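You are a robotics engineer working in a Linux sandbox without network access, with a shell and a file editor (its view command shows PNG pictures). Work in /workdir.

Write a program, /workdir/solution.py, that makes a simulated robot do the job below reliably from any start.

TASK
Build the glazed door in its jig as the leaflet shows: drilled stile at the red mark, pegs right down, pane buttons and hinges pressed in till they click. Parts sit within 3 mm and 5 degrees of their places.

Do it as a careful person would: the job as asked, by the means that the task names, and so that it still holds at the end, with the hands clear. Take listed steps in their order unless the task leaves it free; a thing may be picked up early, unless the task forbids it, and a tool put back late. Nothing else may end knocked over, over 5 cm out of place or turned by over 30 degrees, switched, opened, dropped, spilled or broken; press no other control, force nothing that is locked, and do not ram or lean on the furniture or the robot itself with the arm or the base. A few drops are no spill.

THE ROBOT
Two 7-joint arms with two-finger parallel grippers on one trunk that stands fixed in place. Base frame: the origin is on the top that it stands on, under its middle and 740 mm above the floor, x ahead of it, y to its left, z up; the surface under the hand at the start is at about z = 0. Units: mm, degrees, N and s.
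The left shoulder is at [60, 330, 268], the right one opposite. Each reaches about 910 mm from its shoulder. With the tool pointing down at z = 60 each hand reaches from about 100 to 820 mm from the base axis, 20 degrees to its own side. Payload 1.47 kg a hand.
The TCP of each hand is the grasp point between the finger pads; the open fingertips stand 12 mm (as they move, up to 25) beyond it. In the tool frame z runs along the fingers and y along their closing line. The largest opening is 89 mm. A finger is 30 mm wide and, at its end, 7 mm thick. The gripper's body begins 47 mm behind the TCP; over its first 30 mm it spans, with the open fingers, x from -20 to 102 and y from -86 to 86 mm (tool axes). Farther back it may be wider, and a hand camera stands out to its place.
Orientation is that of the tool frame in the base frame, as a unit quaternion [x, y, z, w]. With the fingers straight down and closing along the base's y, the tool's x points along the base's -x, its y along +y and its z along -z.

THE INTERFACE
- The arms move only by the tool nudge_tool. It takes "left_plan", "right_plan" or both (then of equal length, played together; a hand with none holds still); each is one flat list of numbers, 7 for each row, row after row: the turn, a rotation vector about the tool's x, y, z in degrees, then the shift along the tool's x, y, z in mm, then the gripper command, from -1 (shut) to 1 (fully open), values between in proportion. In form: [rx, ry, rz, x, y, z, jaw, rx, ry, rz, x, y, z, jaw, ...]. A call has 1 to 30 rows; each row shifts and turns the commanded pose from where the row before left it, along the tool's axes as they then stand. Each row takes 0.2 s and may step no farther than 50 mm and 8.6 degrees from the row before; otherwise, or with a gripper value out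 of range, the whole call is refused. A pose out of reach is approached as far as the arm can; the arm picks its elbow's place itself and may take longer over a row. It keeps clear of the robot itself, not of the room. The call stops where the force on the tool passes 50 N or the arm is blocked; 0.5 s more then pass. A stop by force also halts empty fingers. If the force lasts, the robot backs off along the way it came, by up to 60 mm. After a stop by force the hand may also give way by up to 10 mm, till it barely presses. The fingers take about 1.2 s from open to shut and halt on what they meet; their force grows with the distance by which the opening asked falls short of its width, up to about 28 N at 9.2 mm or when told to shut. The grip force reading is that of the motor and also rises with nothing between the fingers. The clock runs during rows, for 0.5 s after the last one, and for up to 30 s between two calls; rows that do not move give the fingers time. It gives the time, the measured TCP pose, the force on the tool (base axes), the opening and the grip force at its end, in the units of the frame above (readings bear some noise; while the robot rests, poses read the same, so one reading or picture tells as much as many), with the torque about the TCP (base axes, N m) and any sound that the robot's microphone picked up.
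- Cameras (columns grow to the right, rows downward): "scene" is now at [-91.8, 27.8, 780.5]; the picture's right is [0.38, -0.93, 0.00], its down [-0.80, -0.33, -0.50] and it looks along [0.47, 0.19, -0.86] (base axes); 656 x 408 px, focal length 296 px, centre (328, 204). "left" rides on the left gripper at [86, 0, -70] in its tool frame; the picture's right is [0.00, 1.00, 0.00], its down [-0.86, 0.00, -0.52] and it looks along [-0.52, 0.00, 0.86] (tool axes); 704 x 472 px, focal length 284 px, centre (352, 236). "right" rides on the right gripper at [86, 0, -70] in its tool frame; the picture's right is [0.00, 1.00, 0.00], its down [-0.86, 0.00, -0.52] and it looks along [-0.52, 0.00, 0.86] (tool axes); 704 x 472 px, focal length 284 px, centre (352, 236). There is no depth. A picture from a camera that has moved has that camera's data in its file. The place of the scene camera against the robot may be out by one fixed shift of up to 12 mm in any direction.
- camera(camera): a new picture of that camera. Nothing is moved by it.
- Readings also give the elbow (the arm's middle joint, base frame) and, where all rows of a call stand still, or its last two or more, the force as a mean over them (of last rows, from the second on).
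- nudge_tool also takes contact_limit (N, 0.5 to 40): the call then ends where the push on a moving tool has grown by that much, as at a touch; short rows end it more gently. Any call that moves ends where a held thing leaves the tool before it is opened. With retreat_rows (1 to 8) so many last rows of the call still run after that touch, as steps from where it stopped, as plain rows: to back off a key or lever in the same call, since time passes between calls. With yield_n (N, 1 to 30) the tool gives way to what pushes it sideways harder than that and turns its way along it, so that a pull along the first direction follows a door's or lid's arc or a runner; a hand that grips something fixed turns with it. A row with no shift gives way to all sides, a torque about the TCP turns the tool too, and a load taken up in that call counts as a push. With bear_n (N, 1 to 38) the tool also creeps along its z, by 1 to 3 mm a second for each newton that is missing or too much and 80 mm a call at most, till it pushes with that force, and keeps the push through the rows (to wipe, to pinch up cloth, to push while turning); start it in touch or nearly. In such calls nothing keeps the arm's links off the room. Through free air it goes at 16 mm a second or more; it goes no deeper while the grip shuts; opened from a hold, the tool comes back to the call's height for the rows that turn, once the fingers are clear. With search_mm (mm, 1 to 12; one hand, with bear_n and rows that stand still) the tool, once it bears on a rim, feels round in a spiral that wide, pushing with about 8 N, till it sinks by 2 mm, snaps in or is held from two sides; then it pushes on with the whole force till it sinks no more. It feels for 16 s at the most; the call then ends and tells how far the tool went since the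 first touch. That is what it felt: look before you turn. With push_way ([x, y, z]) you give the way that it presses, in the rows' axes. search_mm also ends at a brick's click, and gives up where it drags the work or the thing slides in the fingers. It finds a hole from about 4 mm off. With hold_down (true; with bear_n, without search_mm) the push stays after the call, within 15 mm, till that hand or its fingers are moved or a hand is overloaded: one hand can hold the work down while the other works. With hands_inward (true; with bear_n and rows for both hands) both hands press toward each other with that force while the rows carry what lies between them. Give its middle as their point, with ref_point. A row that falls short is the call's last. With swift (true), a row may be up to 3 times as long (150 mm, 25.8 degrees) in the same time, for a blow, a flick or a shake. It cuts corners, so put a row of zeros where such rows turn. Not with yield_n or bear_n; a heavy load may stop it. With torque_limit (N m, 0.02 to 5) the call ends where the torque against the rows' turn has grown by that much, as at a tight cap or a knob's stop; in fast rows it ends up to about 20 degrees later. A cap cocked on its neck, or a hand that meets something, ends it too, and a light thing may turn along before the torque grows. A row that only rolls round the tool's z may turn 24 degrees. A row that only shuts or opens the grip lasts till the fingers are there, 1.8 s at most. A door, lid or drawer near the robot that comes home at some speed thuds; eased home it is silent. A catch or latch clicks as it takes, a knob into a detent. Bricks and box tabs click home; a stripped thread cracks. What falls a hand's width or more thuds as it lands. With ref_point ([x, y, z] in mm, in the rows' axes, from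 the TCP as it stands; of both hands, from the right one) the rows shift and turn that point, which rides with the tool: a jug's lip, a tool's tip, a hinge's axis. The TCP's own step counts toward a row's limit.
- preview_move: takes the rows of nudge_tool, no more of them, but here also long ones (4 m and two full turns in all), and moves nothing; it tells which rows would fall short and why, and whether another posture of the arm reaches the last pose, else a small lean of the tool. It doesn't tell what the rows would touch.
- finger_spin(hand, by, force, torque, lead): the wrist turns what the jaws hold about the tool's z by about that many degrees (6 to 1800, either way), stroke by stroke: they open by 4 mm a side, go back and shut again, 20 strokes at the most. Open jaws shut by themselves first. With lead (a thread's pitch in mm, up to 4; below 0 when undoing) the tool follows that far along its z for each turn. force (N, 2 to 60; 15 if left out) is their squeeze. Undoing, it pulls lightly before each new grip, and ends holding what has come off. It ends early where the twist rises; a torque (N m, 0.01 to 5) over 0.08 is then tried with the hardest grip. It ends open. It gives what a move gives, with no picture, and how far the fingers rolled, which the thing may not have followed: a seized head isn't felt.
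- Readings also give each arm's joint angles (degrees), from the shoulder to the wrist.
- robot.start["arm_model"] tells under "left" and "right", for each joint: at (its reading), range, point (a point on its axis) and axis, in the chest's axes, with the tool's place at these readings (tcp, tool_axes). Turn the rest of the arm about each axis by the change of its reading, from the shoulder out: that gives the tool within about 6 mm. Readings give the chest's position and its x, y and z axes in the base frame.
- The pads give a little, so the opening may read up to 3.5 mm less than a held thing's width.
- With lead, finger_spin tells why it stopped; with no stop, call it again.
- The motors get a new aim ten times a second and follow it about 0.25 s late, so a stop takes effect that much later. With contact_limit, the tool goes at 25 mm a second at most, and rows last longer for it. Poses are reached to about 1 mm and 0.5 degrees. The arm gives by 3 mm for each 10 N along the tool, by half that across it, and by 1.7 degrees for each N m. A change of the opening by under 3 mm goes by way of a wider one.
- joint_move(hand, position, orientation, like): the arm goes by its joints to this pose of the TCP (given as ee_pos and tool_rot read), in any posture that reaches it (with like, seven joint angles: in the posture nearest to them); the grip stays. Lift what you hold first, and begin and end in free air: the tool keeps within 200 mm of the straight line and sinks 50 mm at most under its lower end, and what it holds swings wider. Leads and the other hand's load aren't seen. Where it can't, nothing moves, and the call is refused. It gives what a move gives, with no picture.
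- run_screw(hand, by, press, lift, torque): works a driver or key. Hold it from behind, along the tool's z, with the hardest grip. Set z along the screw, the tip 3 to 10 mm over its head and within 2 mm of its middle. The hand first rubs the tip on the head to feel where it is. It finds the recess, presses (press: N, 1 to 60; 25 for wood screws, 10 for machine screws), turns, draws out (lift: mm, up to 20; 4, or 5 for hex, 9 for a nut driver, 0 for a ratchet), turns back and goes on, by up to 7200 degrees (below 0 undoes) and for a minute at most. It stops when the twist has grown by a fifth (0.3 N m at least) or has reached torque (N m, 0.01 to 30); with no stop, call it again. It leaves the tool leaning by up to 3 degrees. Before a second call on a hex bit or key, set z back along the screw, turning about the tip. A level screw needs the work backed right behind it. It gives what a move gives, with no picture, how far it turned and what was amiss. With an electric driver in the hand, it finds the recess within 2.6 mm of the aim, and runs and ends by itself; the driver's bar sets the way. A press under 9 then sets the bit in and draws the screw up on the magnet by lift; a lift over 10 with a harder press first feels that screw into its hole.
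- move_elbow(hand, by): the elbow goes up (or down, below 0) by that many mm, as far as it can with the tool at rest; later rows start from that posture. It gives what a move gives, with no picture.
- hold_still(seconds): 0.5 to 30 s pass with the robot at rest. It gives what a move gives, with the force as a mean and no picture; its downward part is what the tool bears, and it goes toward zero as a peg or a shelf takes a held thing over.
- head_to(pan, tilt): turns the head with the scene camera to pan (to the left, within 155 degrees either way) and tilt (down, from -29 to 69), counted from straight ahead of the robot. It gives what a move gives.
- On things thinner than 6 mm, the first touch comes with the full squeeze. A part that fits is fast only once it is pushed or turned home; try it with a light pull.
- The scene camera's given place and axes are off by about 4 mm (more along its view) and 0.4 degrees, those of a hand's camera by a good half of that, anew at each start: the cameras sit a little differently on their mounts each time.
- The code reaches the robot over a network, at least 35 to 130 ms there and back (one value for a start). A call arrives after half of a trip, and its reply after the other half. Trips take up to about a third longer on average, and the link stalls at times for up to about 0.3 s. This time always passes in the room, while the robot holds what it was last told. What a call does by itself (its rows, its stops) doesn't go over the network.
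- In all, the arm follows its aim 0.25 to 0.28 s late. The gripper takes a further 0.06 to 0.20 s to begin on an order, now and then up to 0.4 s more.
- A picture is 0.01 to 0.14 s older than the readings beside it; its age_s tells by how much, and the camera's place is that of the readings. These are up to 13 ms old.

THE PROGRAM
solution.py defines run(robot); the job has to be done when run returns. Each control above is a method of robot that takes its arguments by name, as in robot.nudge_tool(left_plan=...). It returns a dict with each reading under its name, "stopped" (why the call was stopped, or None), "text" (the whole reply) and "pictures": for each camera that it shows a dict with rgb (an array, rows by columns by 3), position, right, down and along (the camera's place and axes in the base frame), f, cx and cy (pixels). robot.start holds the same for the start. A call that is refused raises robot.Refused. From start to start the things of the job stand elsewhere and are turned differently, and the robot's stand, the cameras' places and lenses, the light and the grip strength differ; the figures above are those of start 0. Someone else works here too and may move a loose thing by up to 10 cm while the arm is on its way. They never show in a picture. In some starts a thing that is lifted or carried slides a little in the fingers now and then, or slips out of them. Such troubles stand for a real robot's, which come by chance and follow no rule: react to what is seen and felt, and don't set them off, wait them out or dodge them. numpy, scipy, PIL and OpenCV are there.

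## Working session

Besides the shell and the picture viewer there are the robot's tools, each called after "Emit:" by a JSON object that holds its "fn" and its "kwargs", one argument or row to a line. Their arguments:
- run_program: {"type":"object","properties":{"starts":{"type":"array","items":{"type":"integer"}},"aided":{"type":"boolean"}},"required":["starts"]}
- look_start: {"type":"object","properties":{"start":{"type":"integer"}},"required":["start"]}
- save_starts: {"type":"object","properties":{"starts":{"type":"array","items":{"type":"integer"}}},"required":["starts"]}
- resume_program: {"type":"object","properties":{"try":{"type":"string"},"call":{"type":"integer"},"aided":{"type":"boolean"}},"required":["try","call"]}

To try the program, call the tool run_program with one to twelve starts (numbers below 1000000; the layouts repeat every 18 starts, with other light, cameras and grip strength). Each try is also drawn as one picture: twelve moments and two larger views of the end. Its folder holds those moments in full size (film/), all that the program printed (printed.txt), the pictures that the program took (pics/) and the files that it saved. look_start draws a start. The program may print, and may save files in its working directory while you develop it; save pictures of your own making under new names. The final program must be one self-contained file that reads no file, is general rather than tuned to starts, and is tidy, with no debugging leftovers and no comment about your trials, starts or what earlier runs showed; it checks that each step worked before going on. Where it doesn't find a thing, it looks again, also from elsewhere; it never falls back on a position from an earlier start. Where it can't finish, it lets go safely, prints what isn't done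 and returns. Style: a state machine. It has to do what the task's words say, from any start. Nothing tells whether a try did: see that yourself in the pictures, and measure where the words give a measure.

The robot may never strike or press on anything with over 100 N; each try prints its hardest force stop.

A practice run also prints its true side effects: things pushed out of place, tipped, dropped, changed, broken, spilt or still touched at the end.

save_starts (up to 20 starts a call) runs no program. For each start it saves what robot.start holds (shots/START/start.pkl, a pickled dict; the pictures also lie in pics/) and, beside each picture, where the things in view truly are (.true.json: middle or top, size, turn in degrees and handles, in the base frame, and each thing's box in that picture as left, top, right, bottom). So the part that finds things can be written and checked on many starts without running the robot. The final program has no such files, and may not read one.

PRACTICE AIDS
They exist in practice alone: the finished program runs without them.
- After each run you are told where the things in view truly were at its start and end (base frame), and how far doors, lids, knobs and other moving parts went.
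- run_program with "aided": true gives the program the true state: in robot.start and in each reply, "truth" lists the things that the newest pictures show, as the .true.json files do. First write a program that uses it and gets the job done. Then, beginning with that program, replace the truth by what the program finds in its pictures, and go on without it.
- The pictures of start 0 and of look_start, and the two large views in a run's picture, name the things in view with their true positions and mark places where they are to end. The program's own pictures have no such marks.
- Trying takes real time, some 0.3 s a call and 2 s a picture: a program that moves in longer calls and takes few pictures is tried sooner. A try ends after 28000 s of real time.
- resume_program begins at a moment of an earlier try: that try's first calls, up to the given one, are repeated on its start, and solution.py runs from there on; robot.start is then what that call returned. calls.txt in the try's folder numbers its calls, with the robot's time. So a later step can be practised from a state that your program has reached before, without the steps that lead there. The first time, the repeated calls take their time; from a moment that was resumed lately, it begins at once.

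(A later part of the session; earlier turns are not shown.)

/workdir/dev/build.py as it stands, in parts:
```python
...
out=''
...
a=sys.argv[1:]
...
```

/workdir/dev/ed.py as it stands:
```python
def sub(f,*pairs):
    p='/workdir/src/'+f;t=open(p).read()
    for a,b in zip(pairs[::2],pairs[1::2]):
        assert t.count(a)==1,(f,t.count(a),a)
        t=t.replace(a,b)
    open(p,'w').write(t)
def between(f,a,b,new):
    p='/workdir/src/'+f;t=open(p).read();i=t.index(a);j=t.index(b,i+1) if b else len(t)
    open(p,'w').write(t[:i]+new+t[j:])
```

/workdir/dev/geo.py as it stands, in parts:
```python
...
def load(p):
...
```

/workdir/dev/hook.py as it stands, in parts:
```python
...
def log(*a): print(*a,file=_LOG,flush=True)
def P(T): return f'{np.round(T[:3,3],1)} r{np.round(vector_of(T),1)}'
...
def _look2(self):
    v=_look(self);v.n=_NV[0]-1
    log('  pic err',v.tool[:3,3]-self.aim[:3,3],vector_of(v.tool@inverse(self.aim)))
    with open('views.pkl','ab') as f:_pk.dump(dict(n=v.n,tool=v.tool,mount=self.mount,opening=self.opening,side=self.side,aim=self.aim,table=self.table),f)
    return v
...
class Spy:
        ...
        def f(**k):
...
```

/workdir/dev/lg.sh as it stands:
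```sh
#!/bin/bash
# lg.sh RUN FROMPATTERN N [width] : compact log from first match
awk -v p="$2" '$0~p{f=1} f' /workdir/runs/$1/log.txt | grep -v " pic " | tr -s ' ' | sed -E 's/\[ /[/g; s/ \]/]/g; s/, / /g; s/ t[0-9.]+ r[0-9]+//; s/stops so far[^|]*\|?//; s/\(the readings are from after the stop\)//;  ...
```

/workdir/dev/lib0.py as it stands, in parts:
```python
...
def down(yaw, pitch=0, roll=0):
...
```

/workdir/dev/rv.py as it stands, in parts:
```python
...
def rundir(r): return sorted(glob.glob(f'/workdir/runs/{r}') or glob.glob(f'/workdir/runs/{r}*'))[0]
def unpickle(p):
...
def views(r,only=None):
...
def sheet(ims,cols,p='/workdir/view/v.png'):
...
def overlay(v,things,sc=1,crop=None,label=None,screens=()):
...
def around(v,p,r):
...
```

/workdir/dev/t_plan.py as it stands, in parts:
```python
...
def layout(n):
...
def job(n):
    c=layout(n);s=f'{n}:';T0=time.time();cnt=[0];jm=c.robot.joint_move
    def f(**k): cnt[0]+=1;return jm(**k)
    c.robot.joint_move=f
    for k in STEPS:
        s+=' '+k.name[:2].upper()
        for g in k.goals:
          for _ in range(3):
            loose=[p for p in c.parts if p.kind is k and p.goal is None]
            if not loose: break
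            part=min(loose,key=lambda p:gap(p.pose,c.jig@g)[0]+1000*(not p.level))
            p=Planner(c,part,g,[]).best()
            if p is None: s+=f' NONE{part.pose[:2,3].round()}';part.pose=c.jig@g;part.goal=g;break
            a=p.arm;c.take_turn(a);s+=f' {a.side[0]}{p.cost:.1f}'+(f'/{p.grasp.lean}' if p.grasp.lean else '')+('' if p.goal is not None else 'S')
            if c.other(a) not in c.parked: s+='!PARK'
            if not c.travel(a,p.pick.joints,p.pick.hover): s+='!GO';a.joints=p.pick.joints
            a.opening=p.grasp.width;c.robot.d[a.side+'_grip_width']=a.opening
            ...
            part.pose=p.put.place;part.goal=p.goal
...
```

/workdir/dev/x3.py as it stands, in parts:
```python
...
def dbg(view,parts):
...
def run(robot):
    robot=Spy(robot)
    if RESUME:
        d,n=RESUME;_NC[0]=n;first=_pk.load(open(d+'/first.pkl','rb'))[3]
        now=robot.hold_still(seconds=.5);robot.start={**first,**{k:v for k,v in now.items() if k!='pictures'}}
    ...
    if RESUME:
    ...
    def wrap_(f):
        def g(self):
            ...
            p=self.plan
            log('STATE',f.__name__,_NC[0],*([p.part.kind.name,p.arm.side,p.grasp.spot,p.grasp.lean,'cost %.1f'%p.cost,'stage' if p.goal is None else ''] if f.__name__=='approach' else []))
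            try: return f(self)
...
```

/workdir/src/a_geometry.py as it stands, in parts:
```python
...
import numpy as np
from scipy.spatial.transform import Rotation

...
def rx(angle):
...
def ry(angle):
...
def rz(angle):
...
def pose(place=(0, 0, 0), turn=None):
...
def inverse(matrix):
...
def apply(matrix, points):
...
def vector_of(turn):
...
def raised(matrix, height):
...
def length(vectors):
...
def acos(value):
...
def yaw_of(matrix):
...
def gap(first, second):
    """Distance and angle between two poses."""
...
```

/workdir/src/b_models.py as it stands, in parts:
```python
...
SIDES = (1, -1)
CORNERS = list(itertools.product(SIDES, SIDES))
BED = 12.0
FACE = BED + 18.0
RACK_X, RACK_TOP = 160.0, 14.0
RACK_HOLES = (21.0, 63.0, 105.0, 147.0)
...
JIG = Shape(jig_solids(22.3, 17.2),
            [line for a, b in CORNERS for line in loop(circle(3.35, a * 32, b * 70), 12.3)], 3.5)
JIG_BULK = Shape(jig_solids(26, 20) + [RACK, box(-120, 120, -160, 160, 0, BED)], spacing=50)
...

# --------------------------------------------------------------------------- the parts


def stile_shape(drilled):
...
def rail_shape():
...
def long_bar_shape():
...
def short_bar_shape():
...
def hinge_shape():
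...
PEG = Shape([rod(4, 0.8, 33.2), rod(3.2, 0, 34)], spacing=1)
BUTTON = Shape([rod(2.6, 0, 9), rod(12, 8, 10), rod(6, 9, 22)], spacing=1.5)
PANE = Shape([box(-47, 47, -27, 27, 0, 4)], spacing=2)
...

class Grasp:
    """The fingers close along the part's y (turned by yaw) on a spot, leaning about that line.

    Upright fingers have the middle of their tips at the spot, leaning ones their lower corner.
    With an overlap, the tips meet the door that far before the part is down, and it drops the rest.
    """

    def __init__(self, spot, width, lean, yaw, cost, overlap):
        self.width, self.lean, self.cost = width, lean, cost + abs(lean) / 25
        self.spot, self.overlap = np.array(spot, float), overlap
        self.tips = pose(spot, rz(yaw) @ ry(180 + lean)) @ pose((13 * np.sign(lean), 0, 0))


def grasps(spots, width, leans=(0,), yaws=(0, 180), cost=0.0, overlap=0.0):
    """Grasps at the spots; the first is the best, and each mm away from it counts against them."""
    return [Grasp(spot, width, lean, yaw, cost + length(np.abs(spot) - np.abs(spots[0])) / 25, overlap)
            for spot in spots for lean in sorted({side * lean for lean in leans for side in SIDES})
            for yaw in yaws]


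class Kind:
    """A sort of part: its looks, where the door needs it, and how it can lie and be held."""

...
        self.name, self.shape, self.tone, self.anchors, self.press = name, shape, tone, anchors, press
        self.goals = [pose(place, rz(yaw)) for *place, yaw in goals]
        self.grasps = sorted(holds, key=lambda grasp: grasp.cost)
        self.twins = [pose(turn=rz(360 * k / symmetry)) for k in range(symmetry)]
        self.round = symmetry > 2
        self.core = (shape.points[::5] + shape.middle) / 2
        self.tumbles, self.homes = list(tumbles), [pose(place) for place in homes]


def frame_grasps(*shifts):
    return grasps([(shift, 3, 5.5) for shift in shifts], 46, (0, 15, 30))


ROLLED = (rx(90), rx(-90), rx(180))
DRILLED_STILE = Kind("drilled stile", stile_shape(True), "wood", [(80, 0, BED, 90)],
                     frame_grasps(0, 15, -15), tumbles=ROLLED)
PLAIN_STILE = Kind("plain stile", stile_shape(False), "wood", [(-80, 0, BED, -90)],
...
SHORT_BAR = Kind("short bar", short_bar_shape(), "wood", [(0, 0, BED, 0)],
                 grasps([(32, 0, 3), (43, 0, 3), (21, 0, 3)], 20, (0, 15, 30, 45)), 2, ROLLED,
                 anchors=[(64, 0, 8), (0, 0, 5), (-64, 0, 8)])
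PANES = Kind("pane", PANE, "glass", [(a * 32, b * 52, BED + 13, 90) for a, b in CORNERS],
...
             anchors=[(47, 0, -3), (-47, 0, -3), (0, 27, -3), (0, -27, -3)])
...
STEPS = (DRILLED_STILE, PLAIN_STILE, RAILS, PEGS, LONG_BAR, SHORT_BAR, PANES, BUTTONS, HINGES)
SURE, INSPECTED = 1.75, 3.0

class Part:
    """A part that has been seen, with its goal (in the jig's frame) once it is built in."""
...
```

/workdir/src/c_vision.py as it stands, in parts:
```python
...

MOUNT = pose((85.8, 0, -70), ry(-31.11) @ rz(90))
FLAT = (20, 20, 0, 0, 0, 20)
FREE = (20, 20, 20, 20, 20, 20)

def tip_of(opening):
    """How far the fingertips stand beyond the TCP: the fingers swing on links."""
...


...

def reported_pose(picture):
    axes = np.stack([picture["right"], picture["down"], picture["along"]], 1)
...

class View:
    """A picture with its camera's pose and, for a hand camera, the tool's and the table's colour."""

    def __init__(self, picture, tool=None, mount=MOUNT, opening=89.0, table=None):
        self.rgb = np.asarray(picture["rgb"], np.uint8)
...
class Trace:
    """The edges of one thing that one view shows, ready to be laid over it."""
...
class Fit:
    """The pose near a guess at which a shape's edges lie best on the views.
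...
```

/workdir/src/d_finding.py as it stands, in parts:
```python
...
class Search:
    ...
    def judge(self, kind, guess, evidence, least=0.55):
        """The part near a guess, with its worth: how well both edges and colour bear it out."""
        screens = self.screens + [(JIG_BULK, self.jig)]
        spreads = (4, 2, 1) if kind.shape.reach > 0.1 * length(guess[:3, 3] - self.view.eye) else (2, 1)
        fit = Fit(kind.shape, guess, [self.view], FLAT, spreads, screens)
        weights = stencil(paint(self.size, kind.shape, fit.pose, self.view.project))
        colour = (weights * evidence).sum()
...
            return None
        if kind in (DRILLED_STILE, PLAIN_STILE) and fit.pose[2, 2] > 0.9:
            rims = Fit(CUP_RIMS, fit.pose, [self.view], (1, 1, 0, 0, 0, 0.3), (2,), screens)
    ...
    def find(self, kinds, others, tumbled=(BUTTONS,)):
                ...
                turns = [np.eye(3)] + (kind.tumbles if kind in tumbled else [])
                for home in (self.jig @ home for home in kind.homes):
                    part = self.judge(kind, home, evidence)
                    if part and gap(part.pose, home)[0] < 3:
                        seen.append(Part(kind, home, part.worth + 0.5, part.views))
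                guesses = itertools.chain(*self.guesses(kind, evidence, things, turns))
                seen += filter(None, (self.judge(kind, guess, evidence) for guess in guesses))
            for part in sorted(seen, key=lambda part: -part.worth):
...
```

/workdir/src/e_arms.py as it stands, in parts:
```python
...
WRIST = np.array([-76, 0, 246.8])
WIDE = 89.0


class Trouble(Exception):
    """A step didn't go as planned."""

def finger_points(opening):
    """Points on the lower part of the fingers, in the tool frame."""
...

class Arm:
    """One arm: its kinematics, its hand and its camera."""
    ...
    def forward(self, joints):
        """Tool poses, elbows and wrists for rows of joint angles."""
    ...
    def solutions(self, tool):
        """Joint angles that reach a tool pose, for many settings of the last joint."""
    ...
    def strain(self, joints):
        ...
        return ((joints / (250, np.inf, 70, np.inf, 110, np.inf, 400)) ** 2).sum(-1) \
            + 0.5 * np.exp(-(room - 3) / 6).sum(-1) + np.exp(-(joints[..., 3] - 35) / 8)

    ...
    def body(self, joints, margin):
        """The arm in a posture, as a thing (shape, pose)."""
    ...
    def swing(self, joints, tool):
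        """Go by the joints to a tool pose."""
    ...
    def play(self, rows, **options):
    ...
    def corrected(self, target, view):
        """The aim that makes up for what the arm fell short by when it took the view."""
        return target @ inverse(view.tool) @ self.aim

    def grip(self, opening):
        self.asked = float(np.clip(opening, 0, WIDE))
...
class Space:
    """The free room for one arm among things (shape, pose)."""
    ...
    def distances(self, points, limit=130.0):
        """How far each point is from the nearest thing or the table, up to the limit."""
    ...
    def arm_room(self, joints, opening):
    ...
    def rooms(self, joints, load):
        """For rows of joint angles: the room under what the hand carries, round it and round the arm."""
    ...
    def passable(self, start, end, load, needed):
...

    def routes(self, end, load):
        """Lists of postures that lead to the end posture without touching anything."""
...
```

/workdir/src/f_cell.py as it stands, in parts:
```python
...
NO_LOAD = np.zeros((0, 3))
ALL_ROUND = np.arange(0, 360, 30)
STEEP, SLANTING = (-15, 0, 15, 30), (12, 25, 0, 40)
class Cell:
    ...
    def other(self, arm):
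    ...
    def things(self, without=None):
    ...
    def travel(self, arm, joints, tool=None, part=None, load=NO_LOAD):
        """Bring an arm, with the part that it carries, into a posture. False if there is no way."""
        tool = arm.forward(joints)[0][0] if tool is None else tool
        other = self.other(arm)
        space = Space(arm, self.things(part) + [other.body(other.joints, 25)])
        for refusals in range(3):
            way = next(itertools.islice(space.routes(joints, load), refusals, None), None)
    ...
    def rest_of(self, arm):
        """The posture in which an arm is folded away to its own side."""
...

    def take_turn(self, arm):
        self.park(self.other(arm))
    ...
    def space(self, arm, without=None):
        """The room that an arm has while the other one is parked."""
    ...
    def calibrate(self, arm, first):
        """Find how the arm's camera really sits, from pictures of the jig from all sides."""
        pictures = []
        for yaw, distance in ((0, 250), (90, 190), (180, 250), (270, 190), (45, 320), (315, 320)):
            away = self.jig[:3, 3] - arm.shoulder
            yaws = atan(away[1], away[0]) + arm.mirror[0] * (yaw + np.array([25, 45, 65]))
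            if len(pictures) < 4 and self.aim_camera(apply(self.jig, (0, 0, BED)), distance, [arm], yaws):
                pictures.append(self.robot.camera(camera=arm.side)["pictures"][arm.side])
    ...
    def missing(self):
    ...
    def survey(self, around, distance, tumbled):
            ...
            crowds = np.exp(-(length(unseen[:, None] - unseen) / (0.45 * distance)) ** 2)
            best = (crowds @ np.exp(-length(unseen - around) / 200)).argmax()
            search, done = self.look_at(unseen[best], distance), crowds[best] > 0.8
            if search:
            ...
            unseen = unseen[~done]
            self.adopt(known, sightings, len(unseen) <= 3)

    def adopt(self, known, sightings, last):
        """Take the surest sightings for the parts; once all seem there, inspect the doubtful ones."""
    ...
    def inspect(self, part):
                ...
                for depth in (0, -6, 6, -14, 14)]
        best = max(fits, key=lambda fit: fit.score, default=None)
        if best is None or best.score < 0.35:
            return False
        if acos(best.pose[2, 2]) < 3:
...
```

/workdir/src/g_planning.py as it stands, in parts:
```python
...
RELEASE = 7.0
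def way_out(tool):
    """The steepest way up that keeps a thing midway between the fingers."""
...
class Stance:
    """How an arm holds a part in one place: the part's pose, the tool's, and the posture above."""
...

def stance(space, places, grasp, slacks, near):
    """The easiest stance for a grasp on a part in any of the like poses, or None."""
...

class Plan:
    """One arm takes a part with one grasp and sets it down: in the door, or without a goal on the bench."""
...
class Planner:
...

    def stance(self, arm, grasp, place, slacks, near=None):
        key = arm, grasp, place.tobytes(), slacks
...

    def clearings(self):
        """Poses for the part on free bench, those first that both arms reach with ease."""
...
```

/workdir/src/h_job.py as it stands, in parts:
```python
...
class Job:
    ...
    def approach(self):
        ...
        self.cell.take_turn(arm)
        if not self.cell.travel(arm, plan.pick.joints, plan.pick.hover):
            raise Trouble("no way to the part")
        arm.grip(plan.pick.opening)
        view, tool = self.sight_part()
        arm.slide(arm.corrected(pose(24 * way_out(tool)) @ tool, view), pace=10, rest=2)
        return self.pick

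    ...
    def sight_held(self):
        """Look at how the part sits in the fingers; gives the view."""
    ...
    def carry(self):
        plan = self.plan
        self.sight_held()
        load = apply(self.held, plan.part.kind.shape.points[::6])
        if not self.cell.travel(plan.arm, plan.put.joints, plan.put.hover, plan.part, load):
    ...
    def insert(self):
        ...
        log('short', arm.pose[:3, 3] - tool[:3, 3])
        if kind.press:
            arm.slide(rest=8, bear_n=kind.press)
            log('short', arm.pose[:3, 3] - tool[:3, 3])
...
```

```bash
cd /workdir/dev; python3 - <<'E'
from ed import *
sub('a_geometry.py',"from scipy.spatial","from scipy.sparse.csgraph import dijkstra\nfrom scipy.spatial")
between('e_arms.py',"    def routes(",None,'''    def waypoints(self, start, end):
        """Postures to go by: above both ends and between them, and a lattice with the tool down."""
        arm, found = self.arm, []
        for part, height in itertools.product((0, 0.33, 0.5, 0.67, 1), (130, 190, 280, 400)):
            joints = start + part * (end - start)
            tool = arm.forward(joints)[0][0]
            above = self.posture(raised(tool, height - tool[2, 3]), arm.opening, joints, 1 / 20)
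            found += [above[0]] if above else []
        for heading, (shoulder, elbow), roll in itertools.product(
                range(-90, 106, 15), ((-60, 150), (-50, 125), (-40, 150), (-25, 120), (-15, 140), (5, 105)),
                (start[6], (start[6] + end[6]) / 2, end[6])):
            found.append([heading, shoulder, 0, elbow, 0, 180 - shoulder - elbow, roll])
        return np.array(found, float)

    def route(self, end, load, barred):
        """Postures that lead to the end posture without touching anything, by none of the barred legs."""
        start = self.arm.joints
        needed = np.minimum(self.rooms(np.array([start, end]), load).min(0) - 1, 12)

        def free(a, b):
            return all(np.abs(leg - np.r_[a, b]).max() > 12 for leg in barred) and self.passable(a, b, load, needed)

        if free(start, end):
            return [end]
        nodes = self.waypoints(start, end)
        nodes = np.vstack([start, end, nodes[(self.rooms(nodes, load) > needed).all(1)]])
        costs = length((nodes[:, None] - nodes) * (1, 1, 1, 1, 0.5, 0.5, 0.3)) + 25
        for _ in range(500):
            before, path = dijkstra(costs, indices=1, return_predecessors=True)[1], [0]
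            while path[-1] > 1 or len(path) == 1:
                path.append(before[path[-1]])
            if path[-1] < 0:
                break
            blocked = next((leg for leg in zip(path, path[1:]) if not free(*nodes[list(leg)])), None)
            if blocked is None:
                return list(nodes[path[1:]])
            costs[blocked] = costs[blocked[::-1]] = 0
        return None
''')
between('f_cell.py',"        for refusals in range(3):","    def take_turn(",'''        barred = []
        while len(barred) < 4:
            way = space.route(joints, load, barred)
            if way is None:
                break
            try:
                for posture in way:
                    leg = np.r_[arm.joints, posture]
                    arm.swing(posture, tool if posture is way[-1] else arm.forward(posture)[0][0])
                    if arm.stopped:
                        raise Trouble(f"the {arm.side} arm was stopped on its way: {arm.stopped}")
                return True
            except self.robot.Refused:
                barred.append(leg)
        return False

    def park(self, arm):
        """Fold an arm up above its own base."""
        if arm not in self.parked and self.travel(arm, PARKED):
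            self.parked.add(arm)

''')
sub('f_cell.py',"""        other = self.other(arm)
        return Space(arm, self.things(without) + [other.body(self.rest_of(other), 45)])""","""        return Space(arm, self.things(without) + [self.other(arm).body(PARKED, 30)])""",
"ALL_ROUND = np","PARKED = np.array([0, -45, 0, 90, 0, 135, 0.0])\nALL_ROUND = np",
"""            best = (crowds @ np.exp(-length(unseen - around) / 200)).argmax()
""","""            hand = min(self.arms, key=lambda arm: arm in self.parked).shoulder
            best = (crowds @ np.exp(-length(unseen - around) / 300 - length(unseen - hand) / 500)).argmax()
""","""            self.adopt(known, sightings, len(unseen) <= 3)
""","""            self.adopt(known, sightings, len(unseen) <= 3)
            log('SURVEY', len(unseen), [k.name for k in self.missing()])
""","""        best = max(fits, key=lambda fit: fit.score, default=None)
""","""        best = max(fits, key=lambda fit: fit.score, default=None)
        log('INSPECT', kind.name, P(part.pose), '%.2f' % part.worth, '->', best and P(best.pose) + ' %.2f' % best.score)
""")
sub('b_models.py',"grasps([(0, 0, 1.2)], 54, overlap=3.8), 2,","grasps([(0, 0, 1.2)], 54, (0, 8, 16, 28), overlap=3.8), 2,")
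sub('e_arms.py',"np.exp(-(joints[..., 3] - 35) / 8)","np.exp(-(joints[..., 3] - 45) / 25)")
E
cat > t1.py <<'E'
from t_plan import *
c=layout(7);p=[p for p in c.parts if p.kind is SHORT_BAR][0];a=c.arms[1];S=c.space(a,p)
for g in SHORT_BAR.grasps:
  for tw in SHORT_BAR.twins:
    tool=p.pose@tw@g.tips@pose((0,0,-tip_of(20)));q=a.solutions(tool)
    if len(q):
        put=stance(S,[c.jig@SHORT_BAR.goals[0]@t for t in SHORT_BAR.twins],g,(7,),None)
        print(g.spot[0],g.lean,tool[:3,3],len(q),'%.0f'%S.arm_room(q,38).max(),'%.1f'%S.distances(apply(tool,finger_points(20))).min(),put and put.cost)
E
python3 t1.py; OMP_NUM_THREADS=1 OPENBLAS_NUM_THREADS=1 python3 t_plan.py 1 3 4 7 13 14 15
```

```text
32.0 -30 [ 874.78 -354.16   31.14] 32 -7 2.0 1.7194069294623944
32.0 30 [ 874.78 -354.16   31.14] 42 -7 2.0 1.4452405030039137
43.0 -30 [ 863.79 -354.54   31.14] 35 -15 2.0 1.760699821397783
43.0 30 [ 863.79 -354.54   31.14] 45 -15 2.0 1.4584503168812595
21.0 -30 [ 885.78 -353.78   31.14] 24 -13 2.0 1.6884142748383533
21.0 30 [ 885.78 -353.78   31.14] 39 -13 2.0 1.4334635247118817
32.0 -45 [ 867.55 -354.41   29.86] 68 -18 1.6 3.3464578166488934
32.0 45 [ 867.55 -354.41   29.86] 76 -18 1.6 2.3981381403360906
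43.0 -45 [ 856.55 -354.8    29.86] 69 -18 1.6 2.9900147242059867
43.0 45 [ 856.55 -354.8    29.86] 76 -11 1.6 2.4311739178240037
21.0 -45 [ 920.51 -352.56   29.86] 4 -22 1.6 None
21.0 -45 [ 878.54 -354.03   29.86] 60 -14 1.6 None
21.0 45 [ 878.54 -354.03   29.86] 70 -14 1.6 2.3710212769405534
21.0 45 [ 920.51 -352.56   29.86] 10 -3 1.6 2.302219475950177
1: DR r1.4 PL r2.4 RA l4.1/-30 l1.1 PE r1.4 r0.6 r1.1 r0.8 LO r1.2 SH r1.8 PA l1.5 l0.9 l4.3/28 l1.8 PA l0.9 l0.9 HI l0.7 l0.5 | 53 moves 8s
3: DR r1.6 PL l2.5/-15 RA l2.0/-15 PE r1.4 r0.5 r1.1 r0.6 LO r1.1 SH r1.0 PA r1.2 l1.4 l1.6 l1.7 PA l0.9 HI | 38 moves 6s
4: DR r1.7 PL r1.1 RA r1.0 r1.6 PE l1.4 r1.2 r0.7 r0.6 LO NONE[ 782. -654.] SH r3.5/15 PA r1.5/8 r0.7 r1.6/8 r2.1/8 PA r0.9 r0.9 HI r0.8 r1.2 | 43 moves 6s
7: DR r1.3 PL r0.9 RA r2.2/-15 r1.9 PE r0.7 r0.8 r0.7 r0.7 LO r3.1/-15 SH NONE[ 908. -353.] PA r1.2 r1.2 r2.6/8 r4.2/28 PA r1.0 HI r1.0 r0.9 | 35 moves 5s
13: DR r1.2 PL r1.0 RA r1.1 l2.6/-15 PE l0.7 l0.9 l0.7 l0.8 LO r1.7 SH l1.7 PA l2.1/8 l1.7 r2.9/-16 r1.0 PA r0.9 r0.9 HI | 40 moves 6s
14: DR r1.8 PL l1.8 RA l0.8 r1.3 PE r0.6 r0.7 l1.4 r2.6/-20 LO r1.3 SH r1.0 PA r0.9 r1.0 r1.3 r2.0 PA r0.9 r0.8 HI | 42 moves 6s
15: DR r1.5 PL r2.2 RA l1.6 l1.5 PE r1.4 r0.6 r1.1 r0.8 LO r1.2 SH r1.0 PA r1.4 l1.4 l1.6 l4.2/28 PA l1.0 l1.0 HI | 46 moves 6s
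```

```bash
cd /workdir/dev; python3 - <<'E'
from ed import *
import re
v=open('../src/c_vision.py').read();a=open('../src/e_arms.py').read()
hand=v[v.index('def tip_of'):v.index('def reported_pose')]+a[a.index('def finger_points'):a.index('class Arm:')]
between('c_vision.py','def tip_of','def reported_pose','')
between('e_arms.py','def finger_points','class Arm:','')
sub('c_vision.py',"MOUNT = pose((85.8, 0, -70), ry(-31.11) @ rz(90))\n","","opening=89.0","opening=WIDE")
sub('e_arms.py',"WIDE = 89.0\n","")
sub('b_models.py',"# --------------------------------------------------------------------------- the parts\n",
"# --------------------------------------------------------------------------- the hand\n\nWIDE = 89.0\nMOUNT = pose((85.8, 0, -70), ry(-31.11) @ rz(90))\n\n\n"+hand+"# --------------------------------------------------------------------------- the parts\n")
between('b_models.py','class Grasp:','SURE, INSPECTED','''class Grasp:
    """The fingertips' pose on a part, and the part's width there.

    With an overlap, the tips meet the door that far before the part is down.
    A rough grasp only serves to move the part to a better place on the bench.
    """

    def __init__(self, tips, width, cost, overlap=0.0, rough=False):
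        self.tool = tips @ pose((0, 0, -tip_of(width)))
        self.width, self.cost, self.overlap, self.rough = width, cost, overlap, rough


def grasps(spots, width, leans, corners=(13,), rolls=(0,), yaws=(0, 180), depth=0.0, cost=0.0, **options):
    """Grasps that close along the part's y with the tips at a spot, the first spot being the best.

    Fingers that lean about the closing line hold with a corner: 13 is the lower one, below 0 the upper.
    """
    leans = sorted({side * lean for lean in leans for side in SIDES})
    return [Grasp(pose(spot, rz(yaw) @ rx(roll) @ ry(180 + lean)) @ pose((corner * np.sign(lean), 0, depth)),
                  width, cost + (abs(lean) + length(np.subtract(spot, spots[0]))) / 25, **options)
            for spot, lean, corner, roll, yaw in itertools.product(spots, leans, corners, rolls, yaws)]


def frame_grasps(*shifts):
    return grasps([(x, 3, 5.5) for x in shifts], 46, (0, 15, 30)) \\
        + grasps([(x, 3, 7.5) for x in (0, 35, -35)], 46, (0, 20), rolls=(-10, 0, 10), cost=1, rough=True)


def bar_grasps(shifts, far):
    return grasps([(x, 0, 2.7) for x in shifts], 20, (0, 15, 30, 45)) \\
        + grasps([(x, 0, 7.2) for x in far], 20, (0, 15, 30), rolls=(-14, 0, 14), cost=1, rough=True)


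def peg_grasps():
    return grasps([(0, 0, 21)], 8, (0, 20), yaws=(0,)) \\
        + grasps([(0, 0, 26)], 8, (35, 45), (-11,), yaws=(0,), cost=1, overlap=10)


def button_grasps():
    return grasps([(0, 0, 10.7)], 12, (0,), yaws=(0,)) + grasps([(0, 0, 12)], 12, (20, 40), yaws=(0,)) \\
        + grasps([(0, 0, 9)], 24, (64, 75, 90, 110, 124), (-9, -5, 5, 9), yaws=(0,), depth=3, rough=True)


def hinge_grasps():
    return grasps([(6.2, 0, 36)], 14, (0, 20, 40), (6,)) + grasps([(6.2, 0, 38)], 14, (45, 60), (-10,), cost=1)


class Kind:
    """A sort of part: its looks, where the door needs it, and how it can lie and be held.

    anchors are its points that other parts take up, homes its places in the rack, tumbles the ways
    it may lie other than upright, and press the force that brings it home.
    """

    def __init__(self, name, shape, tone, goals, holds, symmetry=1, tumbles=(), homes=(), anchors=(), press=0):
        self.name, self.shape, self.tone, self.anchors, self.press = name, shape, tone, anchors, press
        self.goals = [pose(place, rz(yaw)) for *place, yaw in goals]
        self.grasps = sorted(holds, key=lambda grasp: grasp.cost)
        self.twins = [pose(turn=rz(360 * k / symmetry)) for k in range(symmetry)]
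        self.round = symmetry > 2
        self.core = (shape.points[::5] + shape.middle) / 2
        self.tumbles, self.homes = list(tumbles), [pose(place) for place in homes]


ROLLED = (rx(90), rx(-90), rx(180))
DRILLED_STILE = Kind("drilled stile", stile_shape(True), "wood", [(80, 0, BED, 90)],
                     frame_grasps(0, 15, -15), tumbles=ROLLED)
PLAIN_STILE = Kind("plain stile", stile_shape(False), "wood", [(-80, 0, BED, -90)],
                   frame_grasps(0, 15, -15), tumbles=ROLLED)
RAILS = Kind("rail", rail_shape(), "wood", [(0, 120, BED, 180), (0, -120, BED, 0)],
             frame_grasps(0, 15, -15, 30, -30), tumbles=ROLLED, anchors=[(80, 0, 5), (-80, 0, 5)])
PEGS = Kind("peg", PEG, "brown", [(a * 80, b * 120, BED, 0) for a, b in CORNERS], peg_grasps(), 24,
            [rx(90)], [(RACK_X, y, 4) for y in RACK_HOLES], anchors=[(0, 0, 14)], press=12)
LONG_BAR = Kind("long bar", long_bar_shape(), "wood", [(0, 0, BED, 90)], bar_grasps((0, 25), (30, 55, 80)), 2,
                ROLLED, anchors=[(104, 0, 8), (-104, 0, 8)])
SHORT_BAR = Kind("short bar", short_bar_shape(), "wood", [(0, 0, BED, 0)], bar_grasps((32, 43, 21), (25, 45)), 2,
                 ROLLED, anchors=[(64, 0, 8), (0, 0, 5), (-64, 0, 8)])
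PANES = Kind("pane", PANE, "glass", [(a * 32, b * 52, BED + 13, 90) for a, b in CORNERS],
             grasps([(0, 0, 1.2)], 54, (0, 8, 16, 28), overlap=3.8), 2,
             anchors=[(47, 0, -3), (-47, 0, -3), (0, 27, -3), (0, -27, -3)])
BUTTONS = Kind("pane button", BUTTON, "pale", [(a * 32, b * 107, FACE - 8, 0) for a, b in CORNERS],
               button_grasps(), 24, [rx(tilt) for tilt in (62, 40, 90, 116, 180)],
               [(RACK_X, -y, RACK_TOP - 8) for y in RACK_HOLES], anchors=[(0, 0, 4)], press=20)
HINGES = Kind("hinge", hinge_shape(), "pale", [(84, b * 62, FACE - 11.3, 0) for b in SIDES], hinge_grasps(),
              tumbles=[ry(90), ry(-105), rx(110), rx(-110)], anchors=[(0, 0, 4)], press=25)
STEPS = (DRILLED_STILE, PLAIN_STILE, RAILS, PEGS, LONG_BAR, SHORT_BAR, PANES, BUTTONS, HINGES)
''')
between('g_planning.py','def stance(space','class Plan:','''def stance(space, places, grasp, slacks, overlap, near):
    """The easiest stance for a grasp on a part in any of the like poses, or None."""
    options, best = [], None
    for place in places:
        tool = place @ grasp.tool
        lean = acos(-tool[2, 2])
        if lean > 68 or abs(tool[2, 1]) > 0.8 or length(tool[:3, 3] - space.arm.shoulder) > 930:
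            continue
        for slack in slacks:
            fingers = apply(tool, np.vstack([finger_points(grasp.width), finger_points(grasp.width + slack)]))
            swept = fingers + (overlap + np.array([0, 10, 25, 45]))[:, None, None] * way_out(tool)
            room = space.distances(swept, 8).min()
            if room > 0.8:
                cost = (lean / 40) ** 2 + 3 * tool[2, 1] ** 2 + np.exp(-room / 2) + (slacks[0] - slack) / 20
                options.append((cost, place, tool, grasp.width + slack))
    for cost, place, tool, opening in sorted(options, key=lambda option: option[0]):
        if best and cost > best.cost:
            break
        low = space.posture(tool, opening, near)
        if low and (best is None or cost + low[1] < best.cost):
            option = Stance(place, tool, None, opening, cost + low[1])
            high = space.posture(option.hover, opening, low[0], 1 / 15)
            if high and np.abs(high[0] - low[0]).max() < 35:
                best, option.joints = option, high[0]
    return best


''')
between('g_planning.py','    def stance(self','    def clearings','''    def stance(self, arm, grasp, place, slacks, overlap=0.0, near=None):
        key = arm, grasp, place.tobytes(), slacks
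        if key not in self.known:
            places = [place @ twin for twin in self.part.kind.twins]
            self.known[key] = stance(self.spaces[arm], places, grasp, slacks, overlap, near)
        return self.known[key]

    def between(self, start, end, goal):
        best = None
        for grasp, arm in itertools.product(self.part.kind.grasps, self.cell.arms):
            cost = grasp.cost + 0.4 * (arm in self.cell.parked) + 0.8 * self.failed.count((arm, grasp))
            if (best and cost + 0.6 > best.cost) or (grasp.rough and goal is not None):
                continue
            overlap = grasp.overlap + 2 if grasp.overlap and goal is not None else 0.0
            pick = self.stance(arm, grasp, start, (18, 11, 6))
            put = pick and self.stance(arm, grasp, end, (RELEASE,), overlap, pick.joints)
            if put and (best is None or cost + pick.cost + put.cost < best.cost):
                best = Plan(arm, self.part, grasp, pick, put, goal, cost + pick.cost + put.cost)
        return best

''')
t=open('t_plan.py').read().replace("(f'/{p.grasp.lean}' if p.grasp.lean else '')","(f'/{acos(-p.grasp.tool[2,2]):.0f}' if p.grasp.tool[2,2]>-.999 else '')");open('t_plan.py','w').write(t)
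t=open('x3.py').read().replace("p.grasp.spot,p.grasp.lean","p.grasp.tool[:3,3].round(),'lean %.0f'%acos(-p.grasp.tool[2,2])");open('x3.py','w').write(t)
sub('h_job.py',"""        if not self.cell.travel(arm, plan.pick.joints, plan.pick.hover):
            raise Trouble("no way to the part")
        arm.grip(plan.pick.opening)
""","""        arm.grip(plan.pick.opening)
        if not self.cell.travel(arm, plan.pick.joints, plan.pick.hover):
            raise Trouble("no way to the part")
""")
sub('e_arms.py',"return target @ inverse(view.tool) @ self.aim","return target")
E
OMP_NUM_THREADS=1 OPENBLAS_NUM_THREADS=1 python3 t_plan.py 4 7 10; python3 build.py dev
```

```text
4: DR r1.7 PL r1.1 RA r1.0 r1.6 PE l1.4 r1.2 r0.7 r0.6 LO r4.3/20S r0.9 SH r3.6/15 PA r1.5/8 r0.7 r1.9/8 r2.0/8 PA r0.9 r1.0 HI r0.8 r1.2 | 48 moves 14s
7: DR r1.3 PL r0.9 RA r2.2/15 r1.9 PE r0.7 r0.8 r0.7 r0.7 LO r3.0/15 SH r6.0/33S r1.0 PA r1.1 r0.8 r2.3/8 r4.1/28 PA r1.1 HI r1.0 r0.9 | 42 moves 11s
10: DR r1.4 PL r1.3 RA l1.3 l1.3 PE l0.7 l0.8 l0.8 l0.8 LO r1.7 SH r1.1 PA r0.9 l1.4 l2.3/8 r1.6 PA r1.1 r10.3/124S r4.8/40 HI l0.9 l0.6 | 55 moves 19s
```

Emit:
{"fn": "run_program", "kwargs": {
  "starts": [10]
}}

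```text
start 10: the program ran to its end; ended at 208 s after 121 calls; force stops 0; side effects: none; picture: runs/009_start10/film.png
truly, at the start (base frame, mm): drilled hinge stile middle [318.0, 213.0, 9.0], turned -3.0 degrees; plain stile middle [288.0, 298.0, 9.0], turned 2.0 degrees; door rail middle [319.0, 377.0, 9.0], turned 0.0 degrees; door rail middle [397.0, 541.0, 9.0], turned -108.0 degrees; long glazing bar middle [400.0, -313.0, 9.0], turned -89.0 degrees; short glazing bar middle [532.0, -311.0, 9.0], turned 81.0 degrees; corner peg middle [490.0, 157.0, 21.0], turned -90.0 degrees; frosted pane middle [239.0, -245.0, 16.0], turned -94.0 degrees; corner peg middle [490.0, 115.0, 21.0], turned -90.0 degrees; frosted pane middle [239.0, -362.0, 16.0], turned -87.0 degrees; corner peg middle [490.0, 73.0, 21.0], turned -90.0 degrees; frosted pane middle [327.0, -244.0, 16.0], turned -96.0 degrees; corner peg middle [490.0, 31.0, 21.0], turned -90.0 degrees; frosted pane middle [327.0, -379.0, 16.0], turned -93.0 degrees; pane button middle [465.0, -11.0, 12.0], turned 85.0 degrees; pane button middle [490.0, -53.0, 17.0], turned -90.0 degrees
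truly, at the end (base frame, mm): drilled hinge stile middle [407.0, 11.0, 21.0], turned -90.0 degrees; plain stile middle [253.0, 11.0, 21.0], turned 90.0 degrees; door rail middle [330.0, 128.0, 21.0], turned 0.0 degrees; door rail middle [330.0, -107.0, 21.0], turned -180.0 degrees; long glazing bar middle [400.0, -313.0, 9.0], turned -89.0 degrees; short glazing bar middle [532.0, -311.0, 9.0], turned 81.0 degrees; corner peg middle [490.0, 157.0, 21.0], turned -90.0 degrees; frosted pane middle [239.0, -245.0, 16.0], turned -94.0 degrees; corner peg middle [490.0, 115.0, 21.0], turned -90.0 degrees; frosted pane middle [239.0, -362.0, 16.0], turned -87.0 degrees; corner peg middle [490.0, 73.0, 21.0], turned -90.0 degrees; frosted pane middle [327.0, -244.0, 16.0], turned -96.0 degrees; corner peg middle [490.0, 31.0, 21.0], turned -90.0 degrees; frosted pane middle [327.0, -379.0, 16.0], turned -93.0 degrees; pane button middle [465.0, -11.0, 12.0], turned 85.0 degrees; pane button middle [490.0, -53.0, 17.0], turned -90.0 degrees
TROUBLE the peg isn't where it was
```

```bash
cd /workdir; L=runs/009_start10/log.txt; grep -E "SURVEY|INSPECT|STATE (choose|approach)|PLACED|short|^off|REFUSED|host" $L | tr -s ' ' | cut -c1-150 | head -60; echo; awk '/STATE choose/{f=1} f' $L | grep "pic err" | tr -s ' ' | sed 's/pic err//' | head -34 | paste - - ; dev/lg.sh 009_start10 "approach.*peg" 8
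```

```text
SURVEY 392 ['drilled stile', 'plain stile', 'rail', 'peg', 'pane', 'hinge']
SURVEY 326 ['rail', 'pane', 'hinge']
SURVEY 292 ['rail', 'hinge']
SURVEY 254 ['rail', 'hinge']
SURVEY 172 []
STATE choose 29
STATE approach 29 drilled stile left [-0. 3. 29.] lean 0 cost 1.1 
off [ -0.34 0.09 -18.73] [-0.17 -0.27 -0.12]
short [ 0.15 -0.9 0.05]
PLACED drilled stile [-0.8 -0.6 0. ] r[0. 0. 0.] 0.85 0.88
STATE choose 49
STATE approach 49 plain stile right [-0. 3. 29.] lean 0 cost 1.6 
off [ -0.57 -0.81 -18.72] [0.04 0.11 0.16]
short [0.28 0.67 5.75]
short [ 0.38 0.87 -1.65]
PLACED plain stile [-0.7 0. 0. ] r[0. 0. 0.3] 0.82 0.86
STATE choose 72
STATE approach 72 rail left [-0. 3. 29.] lean 0 cost 1.3 
 host plain stile [ 0.26 -0.19 -0. ] 0.81 0.57
 host drilled stile [ 0.63 -0.51 0. ] 0.92 0.40
 host plain stile [ 0.44 -0.25 -0. ] 0.84 0.44
 host drilled stile [ 0.77 -0.64 0. ] 0.90 0.28
 host plain stile [ 0.17 -0.13 -0. ] 0.90 0.26
 host drilled stile [ 0.61 -0.45 0. ] 0.91 0.27
off [ 0.34 0.42 -22.35] [ 0.16 -0.08 0. ]
short [ 0.56 -0.29 13.01]
short [-0.04 0.81 -0.29]
PLACED rail [-0.8 -0.5 0. ] r[ 0. 0. -0.] 0.80 0.99
STATE choose 94
STATE approach 94 rail left [-15. 3. 29.] lean 0 cost 1.3 
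 host drilled stile [ 1.09 -0.7 -0. ] 0.92 0.26
 host plain stile [ 1.24 -0.34 -0. ] 0.87 0.46
 host drilled stile [ 0.91 -0.37 -0. ] 0.88 0.22
 host plain stile [ 0.91 0.29 -0. ] 0.84 0.37
 host drilled stile [ 0.74 -0.49 -0. ] 0.88 0.19
 host plain stile [ 0.56 0.26 -0. ] 0.88 0.26
off [ 0.2 -0.31 -21.56] [-0.19 0.26 0.05]
short [ 0.51 0.61 12.86]
short [ 0.01 0.41 -0.44]
PLACED rail [-0.3 0.2 0. ] r[0. 0. 0.] 0.84 0.90
STATE choose 116
STATE approach 116 peg left [-0. 0. 46.] lean 0 cost 0.7 

  [-0.5 0.11 -0.29] [ 0.31 0.06 -0.1 ]	  [-1.11 -0.41 -0.32] [0.2 0.05 0.01]
  [-0.52 0.16 0.36] [ 0.18 0.03 -0.02]	  [ 0.45 -0.63 0.51] [ 0.16 -0.08 -0. ]
  [ 1.72 0.31 -0.12] [0.23 0.17 0.1 ]	  [ 0.33 -0.08 0.72] [0.17 0.21 0.12]
  [0.52 0.23 0.29] [ 0.02 -0.12 -0.03]	  [ 0.45 0.79 -1.36] [-0.02 -0.14 -0.04]
  [1. 0.36 1.33] [ 0.12 -0.16 -0.18]	  [0. 0.71 0.95] [ 0.12 -0.16 -0.12]
  [-0.6 -1.19 -0.67] [ 0.11 -0.17 -0.17]	  [-0.17 -0.61 0.47] [ 0.13 -0.1 -0.24]
  [-0.88 0.29 0. ] [-0.06 0.06 -0.14]	  [0.61 0.81 0.67] [-0.02 -0.04 -0.15]
  [-0.33 -0.05 0.16] [-0.05 -0.01 -0. ]	  [0.58 0.09 0.63] [-0.03 -0.02 0.01]
  [-0.05 0. -0.03] [ 0.02 -0.05 0.14]	  [-1.1 -0.2 -0.45] [ 0.02 -0.05 -0.02]
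  [ 0.67 -1.13 -0.19] [ 0.01 -0.09 0. ]	  [-0.25 -0.51 0.37] [-0.01 -0.04 -0.14]
  [-0.5 0.12 -0.19] [-0.04 0.11 -0.04]	  [-0.58 -0.3 0.34] [-0.01 0.11 0.02]
  [-0.03 0.02 -0.03] [ 0.04 -0.06 -0.1 ]	  [-1.11 -0.34 -0.78] [ 0.02 -0.09 -0.08]
  [-0.57 0.95 -0.33] [-0.37 0.01 0.17]	  [ 0.49 0.57 -0.56] [ 0.02 0.03 -0.11]
  [-1.01 -1.6 0.95] [ 0.01 0.03 -0.11]	  [-0.41 -0.47 -0.37] [ 0.02 0.05 -0.27]
  [-0.46 0.29 -0.34] [-0.03 -0.23 -0.15]	  [-0.53 0.26 -0.54] [ 0.06 -0.3 -0.07]
  [-0.07 -0.06 0.08] [-0.02 -0.13 -0.1 ]	  [-1.07 -0.24 -0.43] [-0.06 -0.13 -0.12]
  [ 0.03 -0.42 0.43] [-0.06 -0.04 -0.28]	  [-0.24 -1.33 0.34] [-0.06 -0.04 -0.3 ]
STATE approach 116 peg left [-0. 0. 46.] lean 0 cost 0.7 
 #117 nudge l [314.4 -106.0 100.5] F [-0.1 -0.6 0.1] w 26.1 
 #118 joint l [490.3 114.7 112.2] F [1.1 0.3 -0.1] w 26.1 [24 11 2 124 0 45 102] 
sight [-0.7 -0.2 0.] r[0. 0. -10.4] 1.77
 #120 nudge l [489.9 114.6 74.2] F [-0.4 -0.5 -0.1] w 26.1 
STATE pick 120
TROUBLE the peg isn't where it was
```

```bash
cd /workdir; grep search_mm runs/009_start10/log.txt | tr -s ' ' | cut -c1-330; cd dev; cat > sv.py <<'E'
from rv import *
# sv.py RUN scale cols n[:x0,y0,x1,y1] ... (n = view number, negative from the end); overlays dbg poses
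r,sc,cols=sys.argv[1],float(sys.argv[2]),int(sys.argv[3]);ims=[]
ns=[m['n'] for m in unpickle(rundir(r)+'/views.pkl')];D=dict(unpickle(rundir(r)+'/dbg.pkl')) if os.path.exists(rundir(r)+'/dbg.pkl') else {}
for k in sys.argv[4:]:
    k,_,crop=k.partition(':');n=int(k);n=ns[n] if n<0 else n;v=views(r,[n])[0];th=[(STEPS[i].shape,p) for i,p in D.get(n,[])]
    crop=[int(x) for x in crop.split(',')] if crop else None
    if crop and len(crop)==1: crop=around(v,apply(th[0][1],th[0][0].middle),crop[0])
    ims.append(overlay(v,th,sc,crop,str(n)))
sheet(ims,cols)
E
sed -i "s/log('  pic err',/log('  pic err',v.n,/" hook.py; python3 sv.py 009_start10 1 2 -1:150,60,560,400 -4:50,20,660,400
```

```text
 #68 t137.3 r144 nudge r [253.6, 11.9, 39.0] F [-0.1, 1.0, -0.3] w 45.8 {'bear_n': 10, 'search_mm': 2} the right tool went since the first touch: [0.1, 0.1, -1.7] | stopped in row 3 (right hand): it sank and bears again, or is held from two sides; the commanded pose is now the measured one
 #90 t168.4 r183 nudge l [329.9, 127.7, 40.5] F [0.2, 0.4, 1.1] w 46.0 {'bear_n': 10, 'search_mm': 2} the left tool went since the first touch: [-0.6, 1.2, -13.2] | stopped in row 3 (left hand): it sank and bears again, or is held from two sides; the commanded pose is now the measured one
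 #112 t198.0 r218 nudge l [315.5, -106.6, 39.1] F [-0.8, 0.0, 0.2] w 46.2 {'bear_n': 10, 'search_mm': 2} the left tool went since the first touch: [-0.3, 0.3, -12.6] | stopped in row 3 (left hand): it sank and bears again, or is held from two sides; the commanded pose is now the measured one
```

View /workdir/view/v.png

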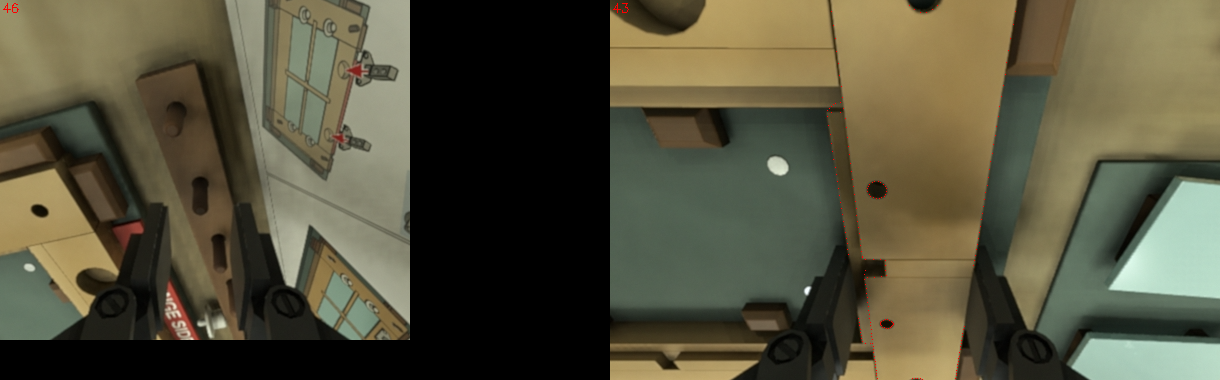

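```bash
cd /workdir/dev; cat > t1.py <<'E'
from rv import *
r='009_start10';jig,arms,ps,_=pickle.load(open(rundir(r)+'/first.pkl','rb'));vs=views(r)
print(jig[:3,3],yaw_of(jig))
for v in vs:
    if v.n in(8,9,45,46):
        print(v.n,[('%.2f'%f.score,'%.1f'%gap(f.pose,h)[0],'%.1f'%f.share) for y in(-21,21,63,105,147) for h in[jig@pose((160,y,4))] for f in[Fit(PEG,h,[v],(1,1,0,0,0,0),(2,1),[(JIG_BULK,jig)])]])
for side,a in zip(('left','right'),arms):
    ws=[v for v in vs if v.side==side and v.n<28 and Trace(v,JIG,jig).share>.25]
    print(side,(a[0]-MOUNT)[:3,3],vector_of(a[0]@inverse(MOUNT)))
    print(' '.join(f'{v.n}:{(Fit(JIG,jig,[v],(3,3,3,0,0,1),(2,1)).pose-jig)[:3,3].round(1)}' for v in ws))
    off=np.median(a[1],0)
    cal=[View(p,pose(off)@reported_pose(p)@inverse(MOUNT)) for p in map(load,sorted(glob.glob(rundir(r)+f'/pics/0[01]*_{side}.png'))[:5])]
    m,j=calibrate(cal+ws,a[0],jig,True);print('  ->',(m-MOUNT)[:3,3],vector_of(m@inverse(MOUNT)),j[:3,3],off)
E
python3 t1.py | tr -s ' '
```

```text
[330.17 10.1 0. ] -0.0514821148606335
8 [('0.08', '0.6', '0.7'), ('0.52', '0.8', '0.7'), ('0.62', '0.1', '0.7'), ('0.66', '0.2', '0.7'), ('0.53', '0.3', '0.7')]
9 [('0.03', '0.0', '0.7'), ('0.51', '0.9', '0.7'), ('0.55', '0.8', '0.7'), ('0.64', '0.6', '0.7'), ('0.48', '0.6', '0.7')]
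45 [('0.00', '0.0', '0.0'), ('0.58', '0.4', '0.3'), ('0.52', '0.4', '0.7'), ('0.61', '0.6', '0.7'), ('0.19', '0.3', '0.7')]
46 [('0.00', '0.0', '0.0'), ('0.55', '0.2', '0.3'), ('0.51', '0.7', '0.7'), ('0.59', '1.2', '0.7'), ('0.24', '0.5', '0.7')]
left [-1.36 0.23 -0.32] [-0.16 0.1 -0.1 ]
12:[-1. -0.6 -1.3] 13:[-0.4 -0.4 -0.2] 15:[-0.3 -0.6 -0.4] 16:[-0.3 -0. -0.2] 17:[ 0.2 -0.1 0. ] 18:[-0.2 -0.1 0. ] 19:[ 0.2 -0.2 0.2] 20:[ 0.2 -0.3 0.1]
 -> [-1.64 -0.11 -0.33] [-0.2 0.16 -0.2 ] [330.25 10.07 -0.03] [ 0.96 -0.19 -0.44]
right [ 1.21 1. -1.95] [0.2 0.05 0.18]
8:[0.2 0.2 0. ] 9:[ 0.2 0.4 -0.2] 10:[-0.1 0.4 -0.1] 11:[-0.2 0.6 -0.8] 24:[-0.3 0.1 -0. ] 25:[ 0.1 0. -0.2] 26:[ 0.2 0. -0.1] 27:[-0.2 0.1 -0.2]
 -> [ 1.56 1.11 -2.06] [0.21 0.01 0.2 ] [330.27 10.41 -0.01] [-0. 0.39 0.28]
```

```bash
cd /workdir/dev; python3 - <<'E'
from ed import *
sub('d_finding.py',"""        if fit.share < least or fit.score < 0.3 or colour < max(least, 0.72 * np.abs(weights * evidence).sum()):
            return None
""","""        if fit.share < least or fit.score < 0.3:
            return None
        if any(gap(fit.pose, self.jig @ home)[0] < 2.5 for home in kind.homes) and fit.pose[2, 2] > 0.99:
            colour = 1.3 if kind is PEGS else 1.3 * colour
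        if colour < max(least, 0.72 * np.abs(weights * evidence).sum()):
            return None
""","""                for home in (self.jig @ home for home in kind.homes):
                    part = self.judge(kind, home, evidence)
                    if part and gap(part.pose, home)[0] < 3:
                        seen.append(Part(kind, home, part.worth + 0.5, part.views))
                guesses = itertools.chain(*self.guesses(kind, evidence, things, turns))
""","""                guesses = itertools.chain([self.jig @ home for home in kind.homes],
                                          *self.guesses(kind, evidence, things, turns))
""",'''        """The part near a guess, with its worth: how well both edges and colour bear it out."""''','''        """The part near a guess, with its worth: how well both edges and colour bear it out.

        A part in the rack counts for more; there, the pegs are of its colour and only edges tell.
        """''')
sub('f_cell.py',"""        for yaw, distance in ((0, 250), (90, 190), (180, 250), (270, 190), (45, 320), (315, 320)):""",
"""        for yaw, distance, leans in ((0, 250, STEEP), (90, 175, SLANTING), (180, 210, STEEP),
                                     (270, 175, SLANTING), (45, 320, STEEP), (315, 320, STEEP)):""","distance, [arm], yaws):","distance, [arm], yaws, leans):")
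between('h_job.py',"        if kind.press:\n","        self.sight_held()\n        return self.let_go","""        for radius in (2, 2, 3.5):
            if arm.pose[2, 3] - tool[2, 3] > 1.2:
                arm.bear(max(kind.press, 10), search_mm=radius)
                log('short', arm.pose[:3, 3] - tool[:3, 3])
        if kind.press:
            arm.bear(kind.press)
            log('short', arm.pose[:3, 3] - tool[:3, 3])
""")
sub('e_arms.py',"    def grip(self, opening):",'''    def bear(self, force, **options):
        """Press straight down."""
        self.play([np.zeros(6)] * 6, bear_n=force, push_way=(-self.aim[2, :3]).tolist(), **options)
        self.aim = self.pose

    def grip(self, opening):''')
E
python3 build.py dev 009_start10 116; ls ../runs/009_start10/*.pkl | tr '\n' ' '; sed -n 114,117p ../runs/009_start10/calls.txt
```

```text
../runs/009_start10/dbg.pkl ../runs/009_start10/first.pkl ../runs/009_start10/state116.pkl ../runs/009_start10/state29.pkl ../runs/009_start10/state49.pkl ../runs/009_start10/state72.pkl ../runs/009_start10/state94.pkl ../runs/009_start10/views.pkl 114 199.1 s nudge_tool
115 201.1 s nudge_tool
116 201.2 s camera
117 203.0 s nudge_tool
```

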